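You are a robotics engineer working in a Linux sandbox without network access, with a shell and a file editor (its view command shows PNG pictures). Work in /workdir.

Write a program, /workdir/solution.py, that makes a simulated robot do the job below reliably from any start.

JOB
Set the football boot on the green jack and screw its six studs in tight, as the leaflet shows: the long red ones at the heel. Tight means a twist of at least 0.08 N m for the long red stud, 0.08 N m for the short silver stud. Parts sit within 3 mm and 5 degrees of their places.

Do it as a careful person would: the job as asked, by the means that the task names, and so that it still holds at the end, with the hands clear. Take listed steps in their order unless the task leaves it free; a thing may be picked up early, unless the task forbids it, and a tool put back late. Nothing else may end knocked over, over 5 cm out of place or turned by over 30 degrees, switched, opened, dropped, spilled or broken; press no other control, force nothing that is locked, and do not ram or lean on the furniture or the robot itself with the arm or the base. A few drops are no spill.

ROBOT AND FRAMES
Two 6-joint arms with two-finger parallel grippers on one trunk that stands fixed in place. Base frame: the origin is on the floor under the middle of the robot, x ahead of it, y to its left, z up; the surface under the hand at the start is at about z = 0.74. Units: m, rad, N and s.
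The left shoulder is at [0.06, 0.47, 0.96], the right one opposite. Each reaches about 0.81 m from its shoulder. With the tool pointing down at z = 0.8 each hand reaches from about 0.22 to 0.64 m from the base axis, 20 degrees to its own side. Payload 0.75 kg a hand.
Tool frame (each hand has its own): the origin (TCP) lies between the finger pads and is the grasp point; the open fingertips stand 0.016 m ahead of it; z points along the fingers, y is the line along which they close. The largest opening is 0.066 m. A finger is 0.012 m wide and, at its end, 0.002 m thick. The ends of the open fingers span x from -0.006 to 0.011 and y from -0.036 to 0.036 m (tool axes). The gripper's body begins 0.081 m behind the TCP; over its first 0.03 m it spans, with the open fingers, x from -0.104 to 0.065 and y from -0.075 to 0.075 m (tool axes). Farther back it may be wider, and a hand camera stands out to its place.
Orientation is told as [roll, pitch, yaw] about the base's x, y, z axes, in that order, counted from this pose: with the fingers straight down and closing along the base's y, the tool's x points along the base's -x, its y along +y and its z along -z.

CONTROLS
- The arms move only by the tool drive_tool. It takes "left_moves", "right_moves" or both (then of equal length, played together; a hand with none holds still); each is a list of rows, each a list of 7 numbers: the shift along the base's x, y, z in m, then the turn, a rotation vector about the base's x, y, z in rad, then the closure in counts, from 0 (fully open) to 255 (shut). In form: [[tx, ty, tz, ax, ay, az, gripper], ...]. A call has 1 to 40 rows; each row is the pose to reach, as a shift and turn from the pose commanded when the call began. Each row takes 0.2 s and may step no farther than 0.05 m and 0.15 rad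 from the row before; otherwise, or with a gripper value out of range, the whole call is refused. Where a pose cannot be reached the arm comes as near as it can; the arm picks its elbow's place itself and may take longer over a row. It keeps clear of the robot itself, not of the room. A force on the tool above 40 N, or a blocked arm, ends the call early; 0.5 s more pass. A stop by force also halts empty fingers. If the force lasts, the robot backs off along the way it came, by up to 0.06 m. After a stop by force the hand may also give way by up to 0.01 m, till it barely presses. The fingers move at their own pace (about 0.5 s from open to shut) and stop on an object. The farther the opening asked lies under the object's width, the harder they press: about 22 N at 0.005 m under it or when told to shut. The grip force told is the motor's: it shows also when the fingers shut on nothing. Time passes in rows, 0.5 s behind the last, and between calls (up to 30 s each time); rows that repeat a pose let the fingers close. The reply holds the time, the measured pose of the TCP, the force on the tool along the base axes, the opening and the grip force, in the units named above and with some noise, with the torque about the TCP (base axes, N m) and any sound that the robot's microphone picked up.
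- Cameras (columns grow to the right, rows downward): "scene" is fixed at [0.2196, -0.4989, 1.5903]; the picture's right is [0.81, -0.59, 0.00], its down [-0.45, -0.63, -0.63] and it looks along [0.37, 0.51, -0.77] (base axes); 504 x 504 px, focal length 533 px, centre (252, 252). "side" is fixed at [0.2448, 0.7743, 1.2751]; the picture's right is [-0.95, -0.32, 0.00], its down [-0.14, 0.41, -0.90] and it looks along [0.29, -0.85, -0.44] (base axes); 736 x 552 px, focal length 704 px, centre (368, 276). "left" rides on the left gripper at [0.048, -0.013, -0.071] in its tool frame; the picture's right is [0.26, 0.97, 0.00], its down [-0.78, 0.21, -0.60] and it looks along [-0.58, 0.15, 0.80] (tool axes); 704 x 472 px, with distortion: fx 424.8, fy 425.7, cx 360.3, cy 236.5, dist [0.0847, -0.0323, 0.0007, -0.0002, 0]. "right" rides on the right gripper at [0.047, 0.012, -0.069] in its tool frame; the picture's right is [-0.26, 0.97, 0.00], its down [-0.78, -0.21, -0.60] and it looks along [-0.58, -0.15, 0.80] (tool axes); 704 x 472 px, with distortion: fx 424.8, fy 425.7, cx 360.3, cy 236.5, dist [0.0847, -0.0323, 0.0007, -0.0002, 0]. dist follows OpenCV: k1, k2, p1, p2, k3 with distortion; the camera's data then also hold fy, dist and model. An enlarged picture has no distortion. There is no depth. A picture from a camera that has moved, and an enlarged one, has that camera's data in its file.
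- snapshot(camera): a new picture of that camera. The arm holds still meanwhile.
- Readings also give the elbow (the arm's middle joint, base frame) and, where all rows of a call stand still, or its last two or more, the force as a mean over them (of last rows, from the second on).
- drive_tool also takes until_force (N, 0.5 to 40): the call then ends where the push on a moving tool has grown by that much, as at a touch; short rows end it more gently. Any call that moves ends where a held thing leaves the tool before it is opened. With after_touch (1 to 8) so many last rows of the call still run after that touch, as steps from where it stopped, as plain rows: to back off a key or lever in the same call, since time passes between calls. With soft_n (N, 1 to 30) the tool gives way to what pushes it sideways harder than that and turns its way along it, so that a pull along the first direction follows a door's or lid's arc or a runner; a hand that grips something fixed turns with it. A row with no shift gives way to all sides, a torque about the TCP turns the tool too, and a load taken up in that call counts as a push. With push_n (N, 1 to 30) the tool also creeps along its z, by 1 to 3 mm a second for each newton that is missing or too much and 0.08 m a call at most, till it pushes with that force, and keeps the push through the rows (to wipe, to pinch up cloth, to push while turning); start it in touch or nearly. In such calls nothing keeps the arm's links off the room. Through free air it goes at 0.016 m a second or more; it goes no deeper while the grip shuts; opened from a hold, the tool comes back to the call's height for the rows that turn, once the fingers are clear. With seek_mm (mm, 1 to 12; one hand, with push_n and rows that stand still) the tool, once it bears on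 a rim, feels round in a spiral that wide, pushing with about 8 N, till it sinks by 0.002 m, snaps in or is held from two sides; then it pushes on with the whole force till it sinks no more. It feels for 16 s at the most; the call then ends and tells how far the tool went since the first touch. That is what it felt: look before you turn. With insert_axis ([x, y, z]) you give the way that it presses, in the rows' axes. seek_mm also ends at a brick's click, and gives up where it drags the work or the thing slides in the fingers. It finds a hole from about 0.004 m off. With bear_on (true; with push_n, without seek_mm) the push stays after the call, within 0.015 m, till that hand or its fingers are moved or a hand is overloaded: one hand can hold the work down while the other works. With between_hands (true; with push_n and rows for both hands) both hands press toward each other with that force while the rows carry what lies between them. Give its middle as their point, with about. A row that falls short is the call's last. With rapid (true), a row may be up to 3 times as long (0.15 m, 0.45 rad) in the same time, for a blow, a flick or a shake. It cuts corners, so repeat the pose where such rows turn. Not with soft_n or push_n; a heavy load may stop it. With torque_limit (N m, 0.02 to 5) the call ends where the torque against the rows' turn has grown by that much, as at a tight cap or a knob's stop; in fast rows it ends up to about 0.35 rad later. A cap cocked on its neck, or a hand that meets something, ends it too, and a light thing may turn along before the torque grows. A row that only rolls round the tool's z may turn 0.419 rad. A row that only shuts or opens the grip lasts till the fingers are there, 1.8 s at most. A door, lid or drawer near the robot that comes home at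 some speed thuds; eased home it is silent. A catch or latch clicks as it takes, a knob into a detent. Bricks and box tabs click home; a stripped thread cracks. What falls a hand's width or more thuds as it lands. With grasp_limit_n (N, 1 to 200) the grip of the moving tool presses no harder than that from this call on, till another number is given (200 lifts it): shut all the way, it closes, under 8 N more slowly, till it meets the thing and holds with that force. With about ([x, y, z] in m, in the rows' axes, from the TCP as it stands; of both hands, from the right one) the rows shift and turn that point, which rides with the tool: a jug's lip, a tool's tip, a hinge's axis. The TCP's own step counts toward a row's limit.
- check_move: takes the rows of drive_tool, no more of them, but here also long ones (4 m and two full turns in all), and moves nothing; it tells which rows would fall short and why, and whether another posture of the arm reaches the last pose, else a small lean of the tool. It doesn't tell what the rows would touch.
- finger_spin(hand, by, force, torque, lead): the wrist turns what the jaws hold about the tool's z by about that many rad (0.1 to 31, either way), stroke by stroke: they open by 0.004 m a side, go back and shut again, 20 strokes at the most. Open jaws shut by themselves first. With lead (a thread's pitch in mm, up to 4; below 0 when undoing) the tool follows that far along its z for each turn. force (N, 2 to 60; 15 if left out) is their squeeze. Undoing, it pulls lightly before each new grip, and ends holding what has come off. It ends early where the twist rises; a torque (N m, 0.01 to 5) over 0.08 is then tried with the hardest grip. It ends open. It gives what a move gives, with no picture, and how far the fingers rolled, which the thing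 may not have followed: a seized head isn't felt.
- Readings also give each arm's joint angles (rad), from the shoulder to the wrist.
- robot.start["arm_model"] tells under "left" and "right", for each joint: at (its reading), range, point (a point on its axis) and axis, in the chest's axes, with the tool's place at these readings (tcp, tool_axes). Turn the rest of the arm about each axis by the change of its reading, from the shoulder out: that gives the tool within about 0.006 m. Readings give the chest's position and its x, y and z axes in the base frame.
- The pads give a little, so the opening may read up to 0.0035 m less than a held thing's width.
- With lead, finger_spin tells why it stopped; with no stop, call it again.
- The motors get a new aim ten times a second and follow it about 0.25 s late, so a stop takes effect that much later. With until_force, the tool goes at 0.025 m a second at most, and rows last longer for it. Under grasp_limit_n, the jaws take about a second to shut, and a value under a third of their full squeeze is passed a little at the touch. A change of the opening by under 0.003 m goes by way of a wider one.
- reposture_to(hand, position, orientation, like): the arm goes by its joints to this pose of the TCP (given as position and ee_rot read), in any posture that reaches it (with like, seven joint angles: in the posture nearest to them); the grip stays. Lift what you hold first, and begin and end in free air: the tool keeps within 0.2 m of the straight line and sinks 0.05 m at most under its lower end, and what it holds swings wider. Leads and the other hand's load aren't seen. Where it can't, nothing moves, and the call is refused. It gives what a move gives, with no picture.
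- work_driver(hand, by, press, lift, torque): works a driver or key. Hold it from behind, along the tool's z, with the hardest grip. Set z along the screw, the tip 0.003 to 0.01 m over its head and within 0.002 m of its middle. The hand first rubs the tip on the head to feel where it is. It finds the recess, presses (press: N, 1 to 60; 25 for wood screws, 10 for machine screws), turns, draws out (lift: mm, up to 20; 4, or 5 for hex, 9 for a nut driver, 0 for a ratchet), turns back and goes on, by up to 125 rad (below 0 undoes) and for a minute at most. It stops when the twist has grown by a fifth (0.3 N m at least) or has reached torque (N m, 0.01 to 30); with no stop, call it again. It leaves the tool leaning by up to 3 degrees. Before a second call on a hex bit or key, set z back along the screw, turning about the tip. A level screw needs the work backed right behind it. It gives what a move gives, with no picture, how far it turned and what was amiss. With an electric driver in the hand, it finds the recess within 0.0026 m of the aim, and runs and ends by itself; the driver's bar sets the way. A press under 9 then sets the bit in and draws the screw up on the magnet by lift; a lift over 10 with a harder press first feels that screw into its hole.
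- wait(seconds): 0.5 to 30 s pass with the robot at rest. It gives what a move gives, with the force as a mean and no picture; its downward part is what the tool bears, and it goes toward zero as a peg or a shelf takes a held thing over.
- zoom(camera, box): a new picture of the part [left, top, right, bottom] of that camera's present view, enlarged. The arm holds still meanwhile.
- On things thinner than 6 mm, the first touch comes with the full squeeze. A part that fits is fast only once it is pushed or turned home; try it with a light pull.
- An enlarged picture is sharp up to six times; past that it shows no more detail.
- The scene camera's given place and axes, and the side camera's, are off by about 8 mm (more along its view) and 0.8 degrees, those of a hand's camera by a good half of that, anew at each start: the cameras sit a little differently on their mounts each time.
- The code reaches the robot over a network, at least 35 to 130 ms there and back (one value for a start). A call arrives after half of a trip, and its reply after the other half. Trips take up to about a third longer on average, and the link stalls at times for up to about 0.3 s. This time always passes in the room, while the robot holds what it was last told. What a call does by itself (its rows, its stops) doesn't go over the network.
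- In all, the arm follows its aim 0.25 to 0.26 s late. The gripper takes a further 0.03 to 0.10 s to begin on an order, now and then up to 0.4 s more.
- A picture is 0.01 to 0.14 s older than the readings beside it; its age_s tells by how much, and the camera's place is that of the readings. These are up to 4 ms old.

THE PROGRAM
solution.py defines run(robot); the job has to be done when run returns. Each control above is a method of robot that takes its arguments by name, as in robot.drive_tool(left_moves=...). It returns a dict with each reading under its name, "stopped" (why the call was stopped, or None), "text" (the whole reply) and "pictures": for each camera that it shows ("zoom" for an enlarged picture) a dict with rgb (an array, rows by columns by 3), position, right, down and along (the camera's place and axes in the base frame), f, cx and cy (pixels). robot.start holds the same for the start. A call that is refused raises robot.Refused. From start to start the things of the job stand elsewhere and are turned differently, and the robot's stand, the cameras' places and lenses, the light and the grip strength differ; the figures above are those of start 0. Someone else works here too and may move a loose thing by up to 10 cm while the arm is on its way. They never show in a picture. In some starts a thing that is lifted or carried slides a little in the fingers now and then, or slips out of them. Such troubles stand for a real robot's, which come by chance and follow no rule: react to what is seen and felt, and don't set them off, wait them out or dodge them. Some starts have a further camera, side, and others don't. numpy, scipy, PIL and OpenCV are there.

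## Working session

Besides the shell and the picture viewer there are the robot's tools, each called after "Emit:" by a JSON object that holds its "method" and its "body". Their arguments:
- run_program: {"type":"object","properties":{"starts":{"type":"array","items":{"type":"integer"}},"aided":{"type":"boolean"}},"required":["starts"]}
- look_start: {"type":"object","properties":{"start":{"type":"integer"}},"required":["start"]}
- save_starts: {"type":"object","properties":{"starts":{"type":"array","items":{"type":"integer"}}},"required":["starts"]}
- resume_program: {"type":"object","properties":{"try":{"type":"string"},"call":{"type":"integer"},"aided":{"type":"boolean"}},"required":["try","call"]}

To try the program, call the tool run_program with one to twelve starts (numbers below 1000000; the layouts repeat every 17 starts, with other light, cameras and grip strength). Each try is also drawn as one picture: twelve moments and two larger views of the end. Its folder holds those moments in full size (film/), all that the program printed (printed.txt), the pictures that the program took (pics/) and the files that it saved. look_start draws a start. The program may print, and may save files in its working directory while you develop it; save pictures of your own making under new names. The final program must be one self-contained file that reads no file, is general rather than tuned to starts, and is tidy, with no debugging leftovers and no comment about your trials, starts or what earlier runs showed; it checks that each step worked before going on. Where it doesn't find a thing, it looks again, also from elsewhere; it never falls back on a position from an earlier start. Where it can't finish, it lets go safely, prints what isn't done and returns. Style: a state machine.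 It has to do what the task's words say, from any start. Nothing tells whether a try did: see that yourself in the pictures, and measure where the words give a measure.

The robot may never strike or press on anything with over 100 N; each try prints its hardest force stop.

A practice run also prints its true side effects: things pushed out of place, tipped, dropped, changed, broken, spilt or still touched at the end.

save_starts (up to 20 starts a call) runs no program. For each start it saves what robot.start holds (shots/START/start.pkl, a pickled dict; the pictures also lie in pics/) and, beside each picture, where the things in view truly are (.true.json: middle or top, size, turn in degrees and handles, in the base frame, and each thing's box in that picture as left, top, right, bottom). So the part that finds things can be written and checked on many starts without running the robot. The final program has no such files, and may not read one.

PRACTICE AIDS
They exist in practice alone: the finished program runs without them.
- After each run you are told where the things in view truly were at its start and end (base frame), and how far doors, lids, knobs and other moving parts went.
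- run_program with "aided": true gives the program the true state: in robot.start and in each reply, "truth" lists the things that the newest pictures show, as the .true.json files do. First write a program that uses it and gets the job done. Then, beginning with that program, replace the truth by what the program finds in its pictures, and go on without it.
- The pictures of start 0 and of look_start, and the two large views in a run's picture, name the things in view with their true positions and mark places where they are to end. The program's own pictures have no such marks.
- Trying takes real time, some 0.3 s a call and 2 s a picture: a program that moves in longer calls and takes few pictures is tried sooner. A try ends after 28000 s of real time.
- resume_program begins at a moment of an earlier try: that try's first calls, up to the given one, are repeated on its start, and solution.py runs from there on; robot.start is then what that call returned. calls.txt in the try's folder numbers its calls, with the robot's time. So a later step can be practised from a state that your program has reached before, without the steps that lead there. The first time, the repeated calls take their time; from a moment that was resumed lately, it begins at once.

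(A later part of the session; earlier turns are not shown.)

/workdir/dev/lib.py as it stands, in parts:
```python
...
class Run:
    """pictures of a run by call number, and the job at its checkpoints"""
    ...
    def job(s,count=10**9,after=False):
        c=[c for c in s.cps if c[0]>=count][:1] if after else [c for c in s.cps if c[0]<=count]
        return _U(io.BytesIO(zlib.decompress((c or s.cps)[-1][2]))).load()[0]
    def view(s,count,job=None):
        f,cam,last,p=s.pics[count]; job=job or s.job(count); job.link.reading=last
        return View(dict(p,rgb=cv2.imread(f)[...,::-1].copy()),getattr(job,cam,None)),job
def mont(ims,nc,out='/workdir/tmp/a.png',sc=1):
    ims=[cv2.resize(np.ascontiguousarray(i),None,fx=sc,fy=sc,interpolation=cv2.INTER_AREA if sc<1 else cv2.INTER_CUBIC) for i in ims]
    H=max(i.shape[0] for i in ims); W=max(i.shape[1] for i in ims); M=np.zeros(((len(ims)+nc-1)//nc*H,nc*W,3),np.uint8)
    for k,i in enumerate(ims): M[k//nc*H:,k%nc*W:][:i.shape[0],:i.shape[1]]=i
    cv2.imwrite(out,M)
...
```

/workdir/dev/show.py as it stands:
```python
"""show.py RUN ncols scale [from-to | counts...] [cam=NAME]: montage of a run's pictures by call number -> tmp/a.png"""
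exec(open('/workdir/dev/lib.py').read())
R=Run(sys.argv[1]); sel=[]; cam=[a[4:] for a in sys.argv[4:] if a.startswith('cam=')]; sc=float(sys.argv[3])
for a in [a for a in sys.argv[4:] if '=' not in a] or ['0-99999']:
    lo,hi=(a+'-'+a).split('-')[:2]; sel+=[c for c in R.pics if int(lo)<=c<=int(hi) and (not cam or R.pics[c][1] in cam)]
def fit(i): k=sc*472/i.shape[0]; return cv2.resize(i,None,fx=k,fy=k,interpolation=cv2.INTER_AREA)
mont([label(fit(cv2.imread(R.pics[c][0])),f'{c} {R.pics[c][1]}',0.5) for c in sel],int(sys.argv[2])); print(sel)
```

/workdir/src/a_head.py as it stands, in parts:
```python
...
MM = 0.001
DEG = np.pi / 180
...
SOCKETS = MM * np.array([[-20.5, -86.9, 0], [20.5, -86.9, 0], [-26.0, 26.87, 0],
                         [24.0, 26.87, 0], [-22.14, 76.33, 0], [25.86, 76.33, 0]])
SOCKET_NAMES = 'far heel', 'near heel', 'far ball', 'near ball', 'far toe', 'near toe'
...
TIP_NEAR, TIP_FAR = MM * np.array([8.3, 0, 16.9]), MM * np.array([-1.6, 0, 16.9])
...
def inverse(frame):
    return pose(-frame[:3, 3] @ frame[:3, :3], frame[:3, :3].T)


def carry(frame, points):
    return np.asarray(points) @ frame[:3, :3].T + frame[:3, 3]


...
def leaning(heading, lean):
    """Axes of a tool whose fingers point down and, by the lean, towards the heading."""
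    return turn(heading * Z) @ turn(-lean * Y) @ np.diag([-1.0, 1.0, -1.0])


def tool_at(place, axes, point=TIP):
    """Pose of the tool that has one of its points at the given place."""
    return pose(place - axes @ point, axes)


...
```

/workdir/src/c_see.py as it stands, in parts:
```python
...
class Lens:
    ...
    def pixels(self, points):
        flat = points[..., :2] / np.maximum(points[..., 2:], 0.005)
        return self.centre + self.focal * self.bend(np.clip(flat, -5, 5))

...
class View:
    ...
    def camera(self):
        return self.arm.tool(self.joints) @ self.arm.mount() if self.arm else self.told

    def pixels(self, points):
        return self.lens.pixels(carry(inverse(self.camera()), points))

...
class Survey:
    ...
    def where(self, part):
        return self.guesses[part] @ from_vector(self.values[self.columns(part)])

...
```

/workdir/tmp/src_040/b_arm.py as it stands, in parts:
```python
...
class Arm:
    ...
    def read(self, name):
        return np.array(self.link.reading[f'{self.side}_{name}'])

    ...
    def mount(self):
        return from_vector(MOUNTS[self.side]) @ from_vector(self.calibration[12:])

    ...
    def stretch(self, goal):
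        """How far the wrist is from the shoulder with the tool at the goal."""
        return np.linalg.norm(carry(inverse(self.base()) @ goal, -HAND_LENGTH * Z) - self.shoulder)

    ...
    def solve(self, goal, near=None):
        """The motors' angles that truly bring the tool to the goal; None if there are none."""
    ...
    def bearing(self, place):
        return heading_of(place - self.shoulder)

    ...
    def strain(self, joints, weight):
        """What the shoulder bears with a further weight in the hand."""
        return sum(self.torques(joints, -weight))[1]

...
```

Emit:
{"method": "run_program", "body": {"starts": [5,22,35,37,40,42,43,44,46,47], "aided": true}}

```text
start 5: the program ran to its end; ended at 289 s after 140 calls; force stops 0; side effects: none; picture: runs/044_start5/film.png
truly, at the start (base frame, m): football boot middle [0.602, 0.336, 0.816], turned -164.0 degrees; long red stud middle [0.455, -0.283, 0.767], turned -124.0 degrees; long red stud middle [0.552, -0.228, 0.767], turned -124.0 degrees; short silver stud middle [0.511, -0.2, 0.764], turned -124.0 degrees; short silver stud middle [0.483, -0.242, 0.764], turned -124.0 degrees; short silver stud middle [0.525, -0.269, 0.764], turned -124.0 degrees; short silver stud middle [0.497, -0.311, 0.764], turned -124.0 degrees; stud block middle [0.504, -0.255, 0.75], turned -124.0 degrees
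truly, at the end (base frame, m): football boot middle [0.611, 0.031, 0.844], turned -180.0 degrees; long red stud middle [0.455, -0.283, 0.767], turned -124.0 degrees; long red stud middle [0.552, -0.228, 0.767], turned -124.0 degrees; short silver stud middle [0.511, -0.2, 0.764], turned -124.0 degrees; short silver stud middle [0.483, -0.242, 0.764], turned -124.0 degrees; short silver stud middle [0.525, -0.269, 0.764], turned -124.0 degrees; short silver stud middle [0.297, -0.349, 0.748], turned 48.0 degrees; stud block middle [0.504, -0.255, 0.75], turned -124.0 degrees; carrying board middle [0.604, 0.336, 0.787], turned -164.0 degrees
carry_stud: the right hand cannot reach [ 0.64 -0.    0.96]
carry_stud: the right hand cannot reach [ 0.64 -0.    0.96]
carry_stud: the right hand cannot reach [ 0.64 -0.    0.96]
carry_stud: the right hand cannot reach [ 0.64 -0.    0.96]
carry_stud: the right hand cannot reach [ 0.64 -0.    0.96]
carry_stud: the right hand cannot reach [ 0.64 -0.    0.96]
carry_stud: the right hand cannot reach [ 0.64 -0.    0.96]
Not done: no tight stud at the far heel; no tight stud at the near heel; no tight stud at the far ball; no tight stud at the near ball; no tight stud at the far toe; no tight stud at the near toe.

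start 22: the program ran to its end; ended at 293 s after 144 calls; force stops 0; side effects: none; picture: runs/044_start22/film.png
truly, at the start (base frame, m): football boot middle [0.602, 0.336, 0.816], turned -164.0 degrees; long red stud middle [0.455, -0.283, 0.767], turned -124.0 degrees; long red stud middle [0.552, -0.228, 0.767], turned -124.0 degrees; short silver stud middle [0.511, -0.2, 0.764], turned -124.0 degrees; short silver stud middle [0.483, -0.242, 0.764], turned -124.0 degrees; short silver stud middle [0.525, -0.269, 0.764], turned -124.0 degrees; short silver stud middle [0.497, -0.311, 0.764], turned -124.0 degrees; stud block middle [0.504, -0.255, 0.75], turned -124.0 degrees
truly, at the end (base frame, m): football boot middle [0.611, 0.03, 0.844], turned -180.0 degrees; long red stud middle [0.455, -0.283, 0.767], turned -124.0 degrees; long red stud middle [0.552, -0.228, 0.767], turned -124.0 degrees; short silver stud middle [0.511, -0.2, 0.764], turned -124.0 degrees; short silver stud middle [0.483, -0.241, 0.764], turned -124.0 degrees; short silver stud middle [0.524, -0.269, 0.764], turned -124.0 degrees; short silver stud middle [0.299, -0.346, 0.748], turned 45.0 degrees; stud block middle [0.504, -0.255, 0.75], turned -124.0 degrees; carrying board middle [0.603, 0.336, 0.787], turned -164.0 degrees
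carry_stud: the right hand cannot reach [ 0.64 -0.01  0.96]
carry_stud: the right hand cannot reach [ 0.64 -0.01  0.96]
carry_stud: the right hand cannot reach [ 0.64 -0.01  0.96]
carry_stud: the right hand cannot reach [ 0.64 -0.01  0.96]
carry_stud: the right hand cannot reach [ 0.64 -0.01  0.96]
carry_stud: the right hand cannot reach [ 0.64 -0.01  0.96]
carry_stud: the right hand cannot reach [ 0.64 -0.01  0.96]
Not done: no tight stud at the far heel; no tight stud at the near heel; no tight stud at the far ball; no tight stud at the near ball; no tight stud at the far toe; no tight stud at the near toe.

start 35: the program ran to its end; ended at 2881 s after 1210 calls; force stops 0; side effects: none; picture: runs/044_start35/film.png
truly, at the start (base frame, m): football boot middle [0.615, 0.272, 0.816], turned 162.0 degrees; long red stud middle [0.462, -0.308, 0.767], turned -79.0 degrees; long red stud middle [0.491, -0.2, 0.767], turned -79.0 degrees; short silver stud middle [0.442, -0.21, 0.764], turned -79.0 degrees; short silver stud middle [0.452, -0.259, 0.764], turned -79.0 degrees; short silver stud middle [0.501, -0.249, 0.764], turned -79.0 degrees; short silver stud middle [0.511, -0.298, 0.764], turned -79.0 degrees; stud block middle [0.477, -0.254, 0.75], turned -79.0 degrees
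truly, at the end (base frame, m): football boot middle [0.56, -0.02, 0.844], turned 180.0 degrees; long red stud middle [0.581, 0.067, 0.904], turned -127.0 degrees; long red stud middle [0.54, 0.067, 0.904], turned 170.0 degrees; short silver stud middle [0.581, -0.097, 0.902], turned -174.0 degrees; short silver stud middle [0.536, -0.047, 0.902], turned -169.0 degrees; short silver stud middle [0.533, -0.096, 0.902], turned -173.0 degrees; short silver stud middle [0.586, -0.047, 0.902], turned -172.0 degrees; stud block middle [0.473, -0.256, 0.75], turned -78.0 degrees; carrying board middle [0.603, 0.274, 0.787], turned 169.0 degrees
set_stud: the stud is not seen over its socket
Done: the boot is on the jack, with six tight studs.

start 37: the program ran to its end; ended at 736 s after 332 calls; force stops 0; side effects: none; picture: runs/044_start37/film.png
truly, at the start (base frame, m): football boot middle [0.534, 0.265, 0.816], turned -147.0 degrees; long red stud middle [0.44, -0.292, 0.767], turned -111.0 degrees; long red stud middle [0.522, -0.216, 0.767], turned -111.0 degrees; short silver stud middle [0.475, -0.198, 0.764], turned -111.0 degrees; short silver stud middle [0.458, -0.245, 0.764], turned -111.0 degrees; short silver stud middle [0.504, -0.263, 0.764], turned -111.0 degrees; short silver stud middle [0.487, -0.31, 0.764], turned -111.0 degrees; stud block middle [0.481, -0.254, 0.75], turned -111.0 degrees; carrying board middle [0.534, 0.265, 0.787], turned -147.0 degrees
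truly, at the end (base frame, m): football boot middle [0.56, -0.02, 0.844], turned -180.0 degrees; long red stud middle [0.44, -0.292, 0.767], turned -111.0 degrees; long red stud middle [0.522, -0.216, 0.767], turned -111.0 degrees; short silver stud middle [0.475, -0.198, 0.764], turned -111.0 degrees; short silver stud middle [0.458, -0.245, 0.764], turned -111.0 degrees; short silver stud middle [0.504, -0.263, 0.764], turned -111.0 degrees; short silver stud middle [0.586, -0.047, 0.902], turned 128.0 degrees; stud block middle [0.481, -0.254, 0.75], turned -111.0 degrees; carrying board middle [0.535, 0.265, 0.787], turned -148.0 degrees
inspect_boot: the boot has rolled on the jack
inspect_boot: the boot has rolled on the jack
inspect_boot: the boot has rolled on the jack
inspect_boot: the boot has rolled on the jack
inspect_boot: the boot has rolled on the jack
inspect_boot: the boot has rolled on the jack
inspect_boot: the boot has rolled on the jack
Not done: the boot is not set level on the jack; no tight stud at the far heel; no tight stud at the near heel; no tight stud at the near ball; no tight stud at the far toe; no tight stud at the near toe.

start 40: the program ran to its end; ended at 721 s after 327 calls; force stops 0; side effects: none; picture: runs/044_start40/film.png
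truly, at the start (base frame, m): football boot middle [0.453, 0.211, 0.816], turned 150.0 degrees; long red stud middle [0.406, -0.302, 0.767], turned -83.0 degrees; long red stud middle [0.444, -0.197, 0.767], turned -83.0 degrees; short silver stud middle [0.395, -0.203, 0.764], turned -83.0 degrees; short silver stud middle [0.4, -0.253, 0.764], turned -83.0 degrees; short silver stud middle [0.45, -0.247, 0.764], turned -83.0 degrees; short silver stud middle [0.456, -0.297, 0.764], turned -83.0 degrees; stud block middle [0.425, -0.25, 0.75], turned -83.0 degrees; carrying board middle [0.453, 0.211, 0.787], turned 150.0 degrees; leaflet middle [0.762, -0.067, 0.873], turned -96.0 degrees
truly, at the end (base frame, m): football boot middle [0.56, -0.02, 0.844], turned -180.0 degrees; long red stud middle [0.406, -0.302, 0.767], turned -83.0 degrees; long red stud middle [0.444, -0.197, 0.767], turned -83.0 degrees; short silver stud middle [0.395, -0.203, 0.764], turned -83.0 degrees; short silver stud middle [0.4, -0.253, 0.764], turned -83.0 degrees; short silver stud middle [0.45, -0.247, 0.764], turned -83.0 degrees; short silver stud middle [0.587, -0.047, 0.902], turned -170.0 degrees; stud block middle [0.425, -0.25, 0.75], turned -83.0 degrees; carrying board middle [0.453, 0.211, 0.787], turned 150.0 degrees
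check_stud: the stud does not show down on its socket
inspect_boot: the boot has rolled on the jack
inspect_boot: the boot has rolled on the jack
inspect_boot: the boot has rolled on the jack
inspect_boot: the boot has rolled on the jack
inspect_boot: the boot has rolled on the jack
inspect_boot: the boot has rolled on the jack
Not done: the boot is not set level on the jack; no tight stud at the far heel; no tight stud at the near heel; no tight stud at the far ball; no tight stud at the near ball; no tight stud at the far toe; no tight stud at the near toe.

start 42: the program ran to its end; ended at 2780 s after 1190 calls; force stops 0; side effects: none; picture: runs/044_start42/film.png
truly, at the start (base frame, m): football boot middle [0.497, 0.253, 0.816], turned 156.0 degrees; long red stud middle [0.481, -0.32, 0.767], turned -75.0 degrees; long red stud middle [0.503, -0.21, 0.767], turned -75.0 degrees; short silver stud middle [0.455, -0.223, 0.764], turned -75.0 degrees; short silver stud middle [0.468, -0.271, 0.764], turned -75.0 degrees; short silver stud middle [0.516, -0.258, 0.764], turned -75.0 degrees; short silver stud middle [0.529, -0.307, 0.764], turned -75.0 degrees; stud block middle [0.492, -0.265, 0.75], turned -75.0 degrees; carrying board middle [0.497, 0.253, 0.787], turned 156.0 degrees
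truly, at the end (base frame, m): football boot middle [0.56, -0.02, 0.844], turned 180.0 degrees; long red stud middle [0.581, 0.067, 0.904], turned -128.0 degrees; long red stud middle [0.54, 0.067, 0.904], turned 171.0 degrees; short silver stud middle [0.581, -0.097, 0.902], turned -175.0 degrees; short silver stud middle [0.536, -0.047, 0.902], turned -169.0 degrees; short silver stud middle [0.533, -0.096, 0.902], turned -173.0 degrees; short silver stud middle [0.586, -0.047, 0.902], turned -172.0 degrees; carrying board middle [0.497, 0.253, 0.787], turned 156.0 degrees; stud block middle [0.492, -0.265, 0.75], turned -75.0 degrees
inspect_boot: the boot has rolled on the jack
Done: the boot is on the jack, with six tight studs.

start 43: the program ran to its end; ended at 687 s after 315 calls; force stops 0; side effects: none; picture: runs/044_start43/film.png
truly, at the start (base frame, m): football boot middle [0.533, 0.267, 0.816], turned 169.0 degrees; long red stud middle [0.512, -0.346, 0.767], turned -90.0 degrees; long red stud middle [0.563, -0.246, 0.767], turned -90.0 degrees; short silver stud middle [0.513, -0.246, 0.764], turned -90.0 degrees; short silver stud middle [0.512, -0.296, 0.764], turned -90.0 degrees; short silver stud middle [0.562, -0.296, 0.764], turned -90.0 degrees; short silver stud middle [0.562, -0.346, 0.764], turned -90.0 degrees; stud block middle [0.537, -0.296, 0.75], turned -90.0 degrees
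truly, at the end (base frame, m): football boot middle [0.561, -0.02, 0.844], turned -180.0 degrees; long red stud middle [0.512, -0.346, 0.767], turned -91.0 degrees; long red stud middle [0.563, -0.246, 0.767], turned -91.0 degrees; short silver stud middle [0.513, -0.246, 0.764], turned -91.0 degrees; short silver stud middle [0.512, -0.296, 0.764], turned -91.0 degrees; short silver stud middle [0.562, -0.296, 0.764], turned -91.0 degrees; short silver stud middle [0.587, -0.047, 0.904], turned -141.0 degrees; carrying board middle [0.533, 0.267, 0.787], turned 169.0 degrees; stud block middle [0.537, -0.296, 0.75], turned -91.0 degrees
feel_for_pin: the pin does not enter the last
tighten_stud: the stud does not get tight
inspect_boot: the boot has rolled on the jack
inspect_boot: the boot has rolled on the jack
inspect_boot: the boot has rolled on the jack
inspect_boot: the boot has rolled on the jack
inspect_boot: the boot has rolled on the jack
inspect_boot: the boot has rolled on the jack
Not done: the boot is not set level on the jack; no tight stud at the far heel; no tight stud at the near heel; no tight stud at the far ball; no tight stud at the near ball; no tight stud at the far toe; no tight stud at the near toe.

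start 44: the program ran to its end; ended at 2946 s after 1215 calls; force stops 0; side effects: none; picture: runs/044_start44/film.png
truly, at the start (base frame, m): football boot middle [0.539, 0.284, 0.816], turned 162.0 degrees; long red stud middle [0.446, -0.225, 0.767], turned -55.0 degrees; long red stud middle [0.43, -0.114, 0.767], turned -55.0 degrees; short silver stud middle [0.389, -0.143, 0.764], turned -55.0 degrees; short silver stud middle [0.417, -0.184, 0.764], turned -55.0 degrees; short silver stud middle [0.458, -0.155, 0.764], turned -55.0 degrees; short silver stud middle [0.487, -0.196, 0.764], turned -55.0 degrees; stud block middle [0.438, -0.17, 0.75], turned -55.0 degrees; carrying board middle [0.539, 0.284, 0.787], turned 162.0 degrees
truly, at the end (base frame, m): football boot middle [0.56, -0.02, 0.844], turned 180.0 degrees; long red stud middle [0.581, 0.067, 0.904], turned -128.0 degrees; long red stud middle [0.54, 0.067, 0.904], turned 170.0 degrees; short silver stud middle [0.536, -0.047, 0.902], turned -168.0 degrees; short silver stud middle [0.581, -0.096, 0.902], turned -175.0 degrees; short silver stud middle [0.533, -0.096, 0.902], turned -172.0 degrees; short silver stud middle [0.586, -0.047, 0.902], turned -172.0 degrees; stud block middle [0.437, -0.17, 0.75], turned -55.0 degrees; carrying board middle [0.54, 0.284, 0.787], turned 162.0 degrees
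inspect_boot: the boot has rolled on the jack
Done: the boot is on the jack, with six tight studs.

start 46: the program ran to its end; ended at 2871 s after 1215 calls; force stops 0; side effects: none; picture: runs/044_start46/film.png
truly, at the start (base frame, m): football boot middle [0.428, 0.145, 0.816], turned 176.0 degrees; long red stud middle [0.539, -0.395, 0.767], turned -61.0 degrees; long red stud middle [0.535, -0.283, 0.767], turned -61.0 degrees; short silver stud middle [0.491, -0.307, 0.764], turned -61.0 degrees; short silver stud middle [0.515, -0.351, 0.764], turned -61.0 degrees; short silver stud middle [0.559, -0.327, 0.764], turned -61.0 degrees; short silver stud middle [0.583, -0.371, 0.764], turned -61.0 degrees; carrying board middle [0.429, 0.145, 0.787], turned 176.0 degrees; stud block middle [0.537, -0.339, 0.75], turned -61.0 degrees
truly, at the end (base frame, m): football boot middle [0.56, -0.02, 0.844], turned 180.0 degrees; long red stud middle [0.581, 0.067, 0.904], turned -128.0 degrees; long red stud middle [0.54, 0.067, 0.904], turned 170.0 degrees; short silver stud middle [0.536, -0.047, 0.902], turned -169.0 degrees; short silver stud middle [0.581, -0.096, 0.902], turned -175.0 degrees; short silver stud middle [0.533, -0.096, 0.902], turned -172.0 degrees; short silver stud middle [0.586, -0.047, 0.902], turned -172.0 degrees; stud block middle [0.536, -0.339, 0.75], turned -61.0 degrees; carrying board middle [0.428, 0.145, 0.787], turned 176.0 degrees
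inspect_boot: the boot has rolled on the jack
Done: the boot is on the jack, with six tight studs.

start 47: the program ran to its end; ended at 2790 s after 1202 calls; force stops 0; side effects: none; picture: runs/044_start47/film.png
truly, at the start (base frame, m): football boot middle [0.604, 0.317, 0.816], turned -170.0 degrees; long red stud middle [0.543, -0.358, 0.767], turned -109.0 degrees; long red stud middle [0.623, -0.28, 0.767], turned -109.0 degrees; short silver stud middle [0.576, -0.264, 0.764], turned -109.0 degrees; short silver stud middle [0.56, -0.311, 0.764], turned -109.0 degrees; short silver stud middle [0.607, -0.327, 0.764], turned -109.0 degrees; short silver stud middle [0.591, -0.374, 0.764], turned -109.0 degrees; stud block middle [0.583, -0.319, 0.75], turned -109.0 degrees; carrying board middle [0.604, 0.317, 0.787], turned -170.0 degrees
truly, at the end (base frame, m): football boot middle [0.559, -0.019, 0.844], turned 180.0 degrees; long red stud middle [0.58, 0.067, 0.904], turned -129.0 degrees; long red stud middle [0.539, 0.067, 0.904], turned 170.0 degrees; short silver stud middle [0.536, -0.047, 0.902], turned 131.0 degrees; short silver stud middle [0.582, -0.096, 0.902], turned -175.0 degrees; short silver stud middle [0.534, -0.096, 0.902], turned -172.0 degrees; short silver stud middle [0.586, -0.047, 0.902], turned -172.0 degrees; stud block middle [0.583, -0.319, 0.75], turned -109.0 degrees; carrying board middle [0.605, 0.317, 0.787], turned -171.0 degrees
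inspect_boot: the boot has rolled on the jack
Done: the boot is on the jack, with six tight studs.
```

```bash
cd /workdir; for s in 35 37 40 42 43 44 46 47; do echo "## $s"; grep -h -A3 " roll " runs/044_start$s/notes.txt | grep -E " roll |' boot" | sed -E 's/ +/ /g; s/, \(.board.*//; s/^[0-9]+ [0-9]+s \[/[/; s/score //' | awk '/roll/{printf "\n%s %s %s", $1,$4,$5; next}{printf " T%s%s", $(NF-1),$NF}' | tr '\n' '|'; echo; done; grep -h " roll " runs/044_start37/notes.txt | head -3; python dev/show.py 044_start37 4 0.5 255-332 cam=left
```

```text
## 35
|257 0.5 0.37|438 0.0 0.36|472 0.5 0.39|640 0.0 0.37|820 0.0 0.39|1024 -0.5 0.35|1209 -1.0 0.33
## 37
|254 -3.5 0.32 T180.0,0)|268 -3.0 0.33 T-180.0,0)|280 -3.0 0.32 T-180.0,0)|292 -3.5 0.31 T180.0,0)|304 -3.0 0.32 T180.0,0)|317 -3.0 0.33 T-180.0,0)|329 -3.0 0.32 T-180.0,0)
## 40
|263 -4.5 0.29 T180.0,0)|275 -4.5 0.30 T-180.0,0)|287 -4.5 0.29 T-180.0,0)|299 -5.0 0.29 T-180.0,0)|312 -5.0 0.27 T-180.0,0)|324 -4.5 0.29 T-180.0,0)
## 42
|255 -1.5 0.38|430 -1.0 0.37|606 -5.5 0.30 T177.0,5)|620 0.0 0.36|796 0.0 0.36|1000 -1.5 0.34|1189 -1.0 0.32
## 43
|249 -5.5 0.32 T180.0,0)|262 -5.5 0.30 T-180.0,0)|274 -5.5 0.29 T-180.0,0)|288 -5.0 0.31 T-180.0,0)|300 -5.0 0.30 T-180.0,0)|312 -5.5 0.32 T-180.0,0)
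## 44
|257 0.5 0.38|436 0.0 0.38|620 -4.5 0.26 T178.0,4)|635 0.5 0.38|811 -0.5 0.36|1020 0.0 0.32|1214 -1.0 0.35
## 46
|258 0.0 0.39|439 0.0 0.39|618 -4.5 0.33 T178.0,4)|630 -0.5 0.38|807 0.0 0.39|1014 -0.5 0.34|1214 -1.0 0.32
## 47
|251 0.0 0.39|428 0.0 0.39|604 -2.5 0.36 T179.0,2)|618 0.0 0.38|798 -1.0 0.39|1005 -0.5 0.31|1201 -0.5 0.33
254 546s roll -3.5 score 0.32 [13 17 26 31 30 25 20 16 15 14 11  8  6  6  5]
268 581s roll -3.0 score 0.33 [14 12 16 26 32 29 24 19 17 16 15 11  9 10 10]
280 610s roll -3.0 score 0.32 [14 12 18 28 32 28 22 19 17 16 15 11  9 11  9]
[268, 280, 292, 304, 317, 329]
```

View /workdir/tmp/a.png

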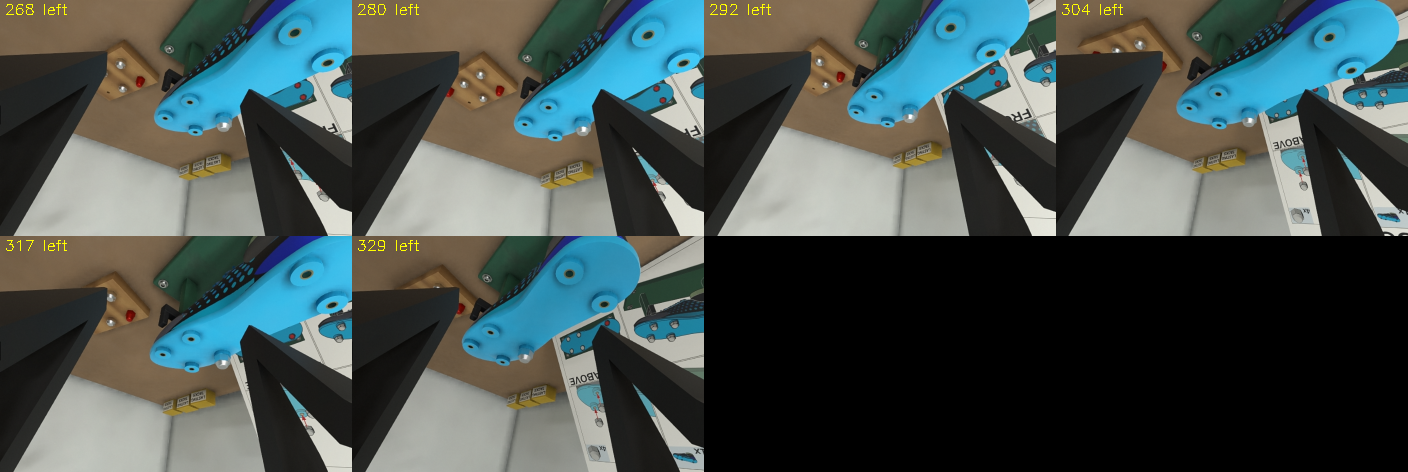

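```bash
cd /workdir && for s in 5 22 35 37 40 42 43 44 46 47; do echo -n "$s: "; grep -h -A1 " seated " runs/044_start$s/notes.txt | sed -E 's/ +/ /g; s/, \(.board.*//' | tr '\n' ' '; grep -h "boot in jack" runs/044_start$s/notes.txt | tail -1 | sed -E 's/ +/ /g; s/hole-pin.*//'; done; for s in 18 14 21 2 7 11; do echo -n "$s: "; grep -h " seated " runs/040_start$s/notes.txt | sed -E 's/ +/ /g; s/, \(.board.*//' ; done; echo; grep -B12 -A8 -m1 SETBACK runs/044_start35/notes.txt | sed -E 's/ +/ /g' | cut -c1-250; grep -E "height|=====|SETB" runs/044_start43/notes.txt | sed -E 's/ +/ /g' | sed -n 22,40p
```

```text
5: 69 128s seated 4 [ 0.16 0.21 0.87 -0.92 3.69 2.57] jack [ 614.33 34.58 739.38 -1.71 -1.32 -3135.63] 69 128s [(' boot', 0.611, 0.031, 0.844, -180.0, 0) 56 99s boot in jack [ 5.3 1.29 159.58 -4.07 63.2 31.48] 
22: 75 139s seated 4 [0.28 0.94 1.06 0.2 4.03 2.7 ] jack [ 613.99 32.82 739.38 -3.37 -1.9 -3137.51] 75 139s [(' boot', 0.611, 0.03, 0.844, -180.0, 0) 62 112s boot in jack [ 5.74 2.41 160.12 -2.43 80.23 45.24] 
35: 71 134s seated 4 [-0.62 -0.32 0.81 1.44 1.19 0.9 ] jack [ 557.14 -16.91 739.32 -5.33 -0.7 -3134.53] 71 134s [(' boot', 0.561, -0.02, 0.844, -180.0, 0) 58 106s boot in jack [ 3.04 -0.12 159.07 -0.37 39.18 14.62] 
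37: 71 128s seated 4 [ 2.95 1.24 1.4 -2.47 56.9 33.68] jack [ 557.74 -22.27 739.25 4.09 -0.67 3140.87] 71 128s [(' boot', 0.56, -0.021, 0.844, -178.0, 3) 58 102s boot in jack [ 4.11 1.29 159.92 -3.62 66.25 37.71] 
40: 75 140s seated 4 [ 4.84 1.55 1.36 -6.83 84.24 49.49] jack [ 562.28 -23.05 739.2 2.4 0.23 3135.14] 75 140s [(' boot', 0.56, -0.021, 0.844, -177.0, 5) 62 114s boot in jack [ 5.25 2.1 159.26 -6.93 89.45 54.65] 
42: 70 131s seated 4 [-0.06 0.35 0.6 0.34 2.51 1.44] jack [ 568.46 -16.75 739.24 -1.54 -0.87 -3135.57] 70 131s [(' boot', 0.561, -0.02, 0.844, -180.0, 0) 57 104s boot in jack [ 6.43 0.48 159.55 -1.71 92.64 46.75] 
43: 81 145s seated 4 [ 4.97 1.23 1.19 -8.96 89.61 54.31] jack [ 564.02 -20.45 739.05 -1.54 -0.76 -3139.71] 81 145s [(' boot', 0.56, -0.02, 0.844, -177.0, 5) 68 118s boot in jack [ 5.76 1.49 159.68 -6.67 101.42 61.89] 
44: 74 136s seated 4 [ 1.01 0.1 0.84 1. 2.57 -4.71] jack [ 561.87 -21.25 739.13 4.58 0.21 3140.84] 74 136s [(' boot', 0.56, -0.02, 0.844, 180.0, 0) 61 109s boot in jack [ 6.01 -1.35 160.82 20.64 60.92 17.77] 
46: 72 131s seated 4 [ 0.18 0.23 1.14 -0.29 3.54 1.32] jack [ 556.05 -16.43 739.12 -1.64 -0.3 -3135.99] 72 131s [(' boot', 0.56, -0.02, 0.844, -180.0, 0) 59 104s boot in jack [ 2.25 -0.02 159.39 -0.55 22.32 8.87] 
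47: 70 125s seated 4 [ 0.48 0.1 1.02 -0.03 1.55 -0.46] jack [ 563.15 -18.39 738.99 -2.04 0.43 -3139.17] 70 125s [(' boot', 0.56, -0.02, 0.844, -180.0, 0) 57 99s boot in jack [ 2.79 0.33 159.14 -3.19 25.98 12.2 ] 
18: 67 124s seated 4 [-0.4 -0.29 0.69 0.13 0.96 4.35] jack [ 557.67 -15.04 739.21 -3.82 -2.93 -3132.72]
14: 69 122s seated 4 [-0.32 -0.05 0.79 0.6 0.82 1.14] jack [ 559.9 -18.05 739.3 -2.39 0.23 -3137.56]
21: 75 132s seated 4 [-0.22 -0.23 0.79 0.27 1.55 1.08] jack [ 562.49 -21.05 739.17 -3.78 -0.93 -3140.76]
2: 71 130s seated 4 [ 0.22 -0.16 1.05 0.68 2.74 1.68] jack [ 561.66 -21.98 739.65 0.68 -0.24 3137.67]
7: 75 130s seated 3 [-0.06 0.25 0.83 -0.68 2.38 2.71] jack [ 558.17 -19.64 739.27 -3.86 -1.38 -3136.47]
11: 70 124s seated 4 [-0.03 0.05 1.08 -0.44 3.87 3.59] jack [ 557.75 -18.01 739.19 -1.26 1.03 -3138.17]

458 1066s arrived [ 0.83 -0.16 1.27] allowance [-0.09 1.6 2.51]
458 1066s ===== set_stud
460 1066s socket 0.51 [-1.52 -0.8 ]
460 1066s socket 0.47 [ 0.24 -0.9 ]
460 1066s stud [0.19 0.33] [-1. -3. -1. -2. -0.02 -0.11]
460 1066s tip [-0.07 0.92 6.43] tilt [2.95 1.09] in hand [ 3.85 -0.41 5.03]
461 1070s arrived [-0.73 0.49 0.18] allowance [-0.68 1.99 2.66]
462 1073s arrived [1.18 0.04 0.45] allowance [-0.09 2.01 2.88]
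463 1076s arrived [ 0.49 -0.38 -0.97] allowance [0.16 1.82 2.4 ]
466 1079s socket 0.46 [-1.21 -0.88]
466 1079s socket 0.45 [ 0.24 -0.82]
466 1079s stud [0.2 0.14] [ 1. -11. 0. 12. -0.03 -0.01]
466 1079s SETBACK the stud is not seen over its socket
466 1079s [(' boot', 0.56, -0.02, 0.844, 180.0, 0), ('board', 0.603, 0.274, 0.787, 169.0, 0)]
466 1079s [('s', 0.582, -0.097, 0.906, -84.0, 0), ('s', 0.536, -0.047, 0.902, -169.0, 0), ('s', 0.586, -0.048, 0.902, -172.0, 0)]
466 1079s ===== recover_stud
470 1094s ===== inspect_boot
472 1099s roll 0.5 score 0.39 [10 10 10 13 13 17 27 37 35 27 19 17 16 16 10]
473 1105s ===== carry_stud
478 1122s arrived [-0.52 -1.11 -1.34] allowance [-0.26 0.93 1.33]
478 1122s ===== set_stud
106 199s ===== set_stud
115 215s ===== start_thread
117 221s ===== screw_stud
118 221s height [-0.01 0.12 2.07] expected 4.07 off [-1.05 0.73]
158 327s ===== screw_stud
159 327s height [ 0.04 -0.61 3.53] expected 1.13 off [-1.45 0.73]
182 389s ===== tighten_stud
244 512s SETBACK the stud does not get tight
244 512s ===== recover_stud
247 520s ===== inspect_boot
249 525s SETBACK the boot has rolled on the jack
249 525s ===== level_boot
260 553s ===== inspect_boot
262 558s SETBACK the boot has rolled on the jack
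262 558s ===== level_boot
272 583s ===== inspect_boot
274 588s SETBACK the boot has rolled on the jack
274 588s ===== level_boot
286 618s ===== inspect_boot
```

```bash
cd /workdir
cat > tmp/l5.py <<'E'
exec(open('dev/lib.py').read())
R=Run('044_start5'); job=R.job(69); boot=job.bench.where('boot')
for arm,socks in ((job.right,(2,3,4,5)),(job.left,(0,1,3))):
    for k in socks:
      for half in ((30,24,0) if k==2 else (30,)):
        p=carry(boot,SOCKETS[k])+4*MM*Z; out=[]
        for lean in ((42,48,54,58) if k!=2 else (58,62,66,70,74)):
            S=[];G=[];Q=[]
            for h in (-half,0,half):
                g=tool_at(p,leaning(arm.bearing(p)+h*DEG,lean*DEG),TIP_NEAR); S.append(arm.stretch(g)); q=arm.solve(g)
                if q is not None: G.append(arm.strain(q,0)); Q.append(q[4])
            out.append('%d: %.0f/%.0f G%.1f q5 %.2f n%d'%(lean,min(S)*1000,max(S)*1000,max(G+[0]),min(Q+[9]),len(Q)))
        print(arm.side,SOCKET_NAMES[k],half,' | '.join(out))
c=[c for c in R.pics if c<=69][-2]; v,_=R.view(c,job)
xs,ys=np.meshgrid(np.arange(-60,70,.25),np.arange(0,150,.25)); ims=[]
for c in [c for c in R.pics if c<=69][-2:]:
    v,_=R.view(c,job)
    P=v.lens.pixels(carry(inverse(v.camera())@boot,np.dstack([xs,ys,0*xs-6])*MM)).astype(np.float32)
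    im=cv2.remap(v.rgb.astype(np.uint8)[...,::-1].copy(),P[...,0],P[...,1],cv2.INTER_CUBIC)
    for h in (24,30):
        p=carry(boot,SOCKETS[2])+3*MM*Z; g=tool_at(p,leaning(job.right.bearing(p)+h*DEG,68*DEG),TIP_NEAR)
        for q in carry(inverse(boot)@g@job.right.mount(),MM*np.array(list(product((-11,11),(-11,11),(0,-22)))))/MM:
            cv2.circle(im,(int((q[0]+60)*4),int(q[1]*4)),4,(0,0,255) if h==24 else (0,255,255),-1 if q[2]<-5 else 1)
    ims.append(im)
mont(ims,2)
E
python tmp/l5.py
```

```text
right far ball 30 58: 576/606 G14.4 q5 0.37 n1 | 62: 566/599 G14.2 q5 0.23 n1 | 66: 558/592 G14.8 q5 0.72 n2 | 70: 551/587 G14.7 q5 0.69 n2 | 74: 545/582 G14.6 q5 0.69 n2
right far ball 24 58: 576/596 G14.8 q5 0.37 n3 | 62: 566/588 G14.7 q5 0.23 n3 | 66: 558/580 G14.5 q5 0.57 n2 | 70: 551/574 G14.4 q5 0.55 n2 | 74: 545/570 G14.4 q5 0.55 n2
right far ball 0 58: 576/576 G14.4 q5 0.37 n3 | 62: 566/566 G14.2 q5 0.23 n3 | 66: 558/558 G0.0 q5 9.00 n0 | 70: 551/551 G0.0 q5 9.00 n0 | 74: 545/545 G0.0 q5 9.00 n0
right near ball 30 42: 585/607 G14.3 q5 0.77 n1 | 48: 565/591 G14.5 q5 0.54 n3 | 54: 548/577 G14.2 q5 0.34 n3 | 58: 538/569 G14.0 q5 0.21 n3
right far toe 30 42: 590/612 G14.4 q5 0.81 n1 | 48: 570/596 G14.6 q5 0.57 n3 | 54: 553/582 G14.3 q5 0.36 n3 | 58: 543/574 G14.2 q5 0.23 n3
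right near toe 30 42: 552/575 G13.8 q5 0.62 n3 | 48: 533/559 G13.5 q5 0.42 n3 | 54: 515/545 G13.3 q5 0.23 n3 | 58: 505/536 G13.2 q5 0.66 n2
left far heel 30 42: 543/566 G13.6 q5 0.59 n3 | 48: 524/550 G13.4 q5 0.39 n3 | 54: 506/536 G13.1 q5 0.20 n3 | 58: 496/528 G13.0 q5 0.64 n2
left near heel 30 42: 509/532 G12.7 q5 0.49 n3 | 48: 490/517 G12.5 q5 0.30 n3 | 54: 472/502 G12.3 q5 0.62 n2 | 58: 461/494 G12.2 q5 0.61 n2
left near ball 30 42: 574/597 G14.5 q5 0.71 n3 | 48: 555/581 G14.2 q5 0.50 n3 | 54: 538/567 G14.0 q5 0.30 n3 | 58: 527/559 G13.8 q5 0.17 n3
```

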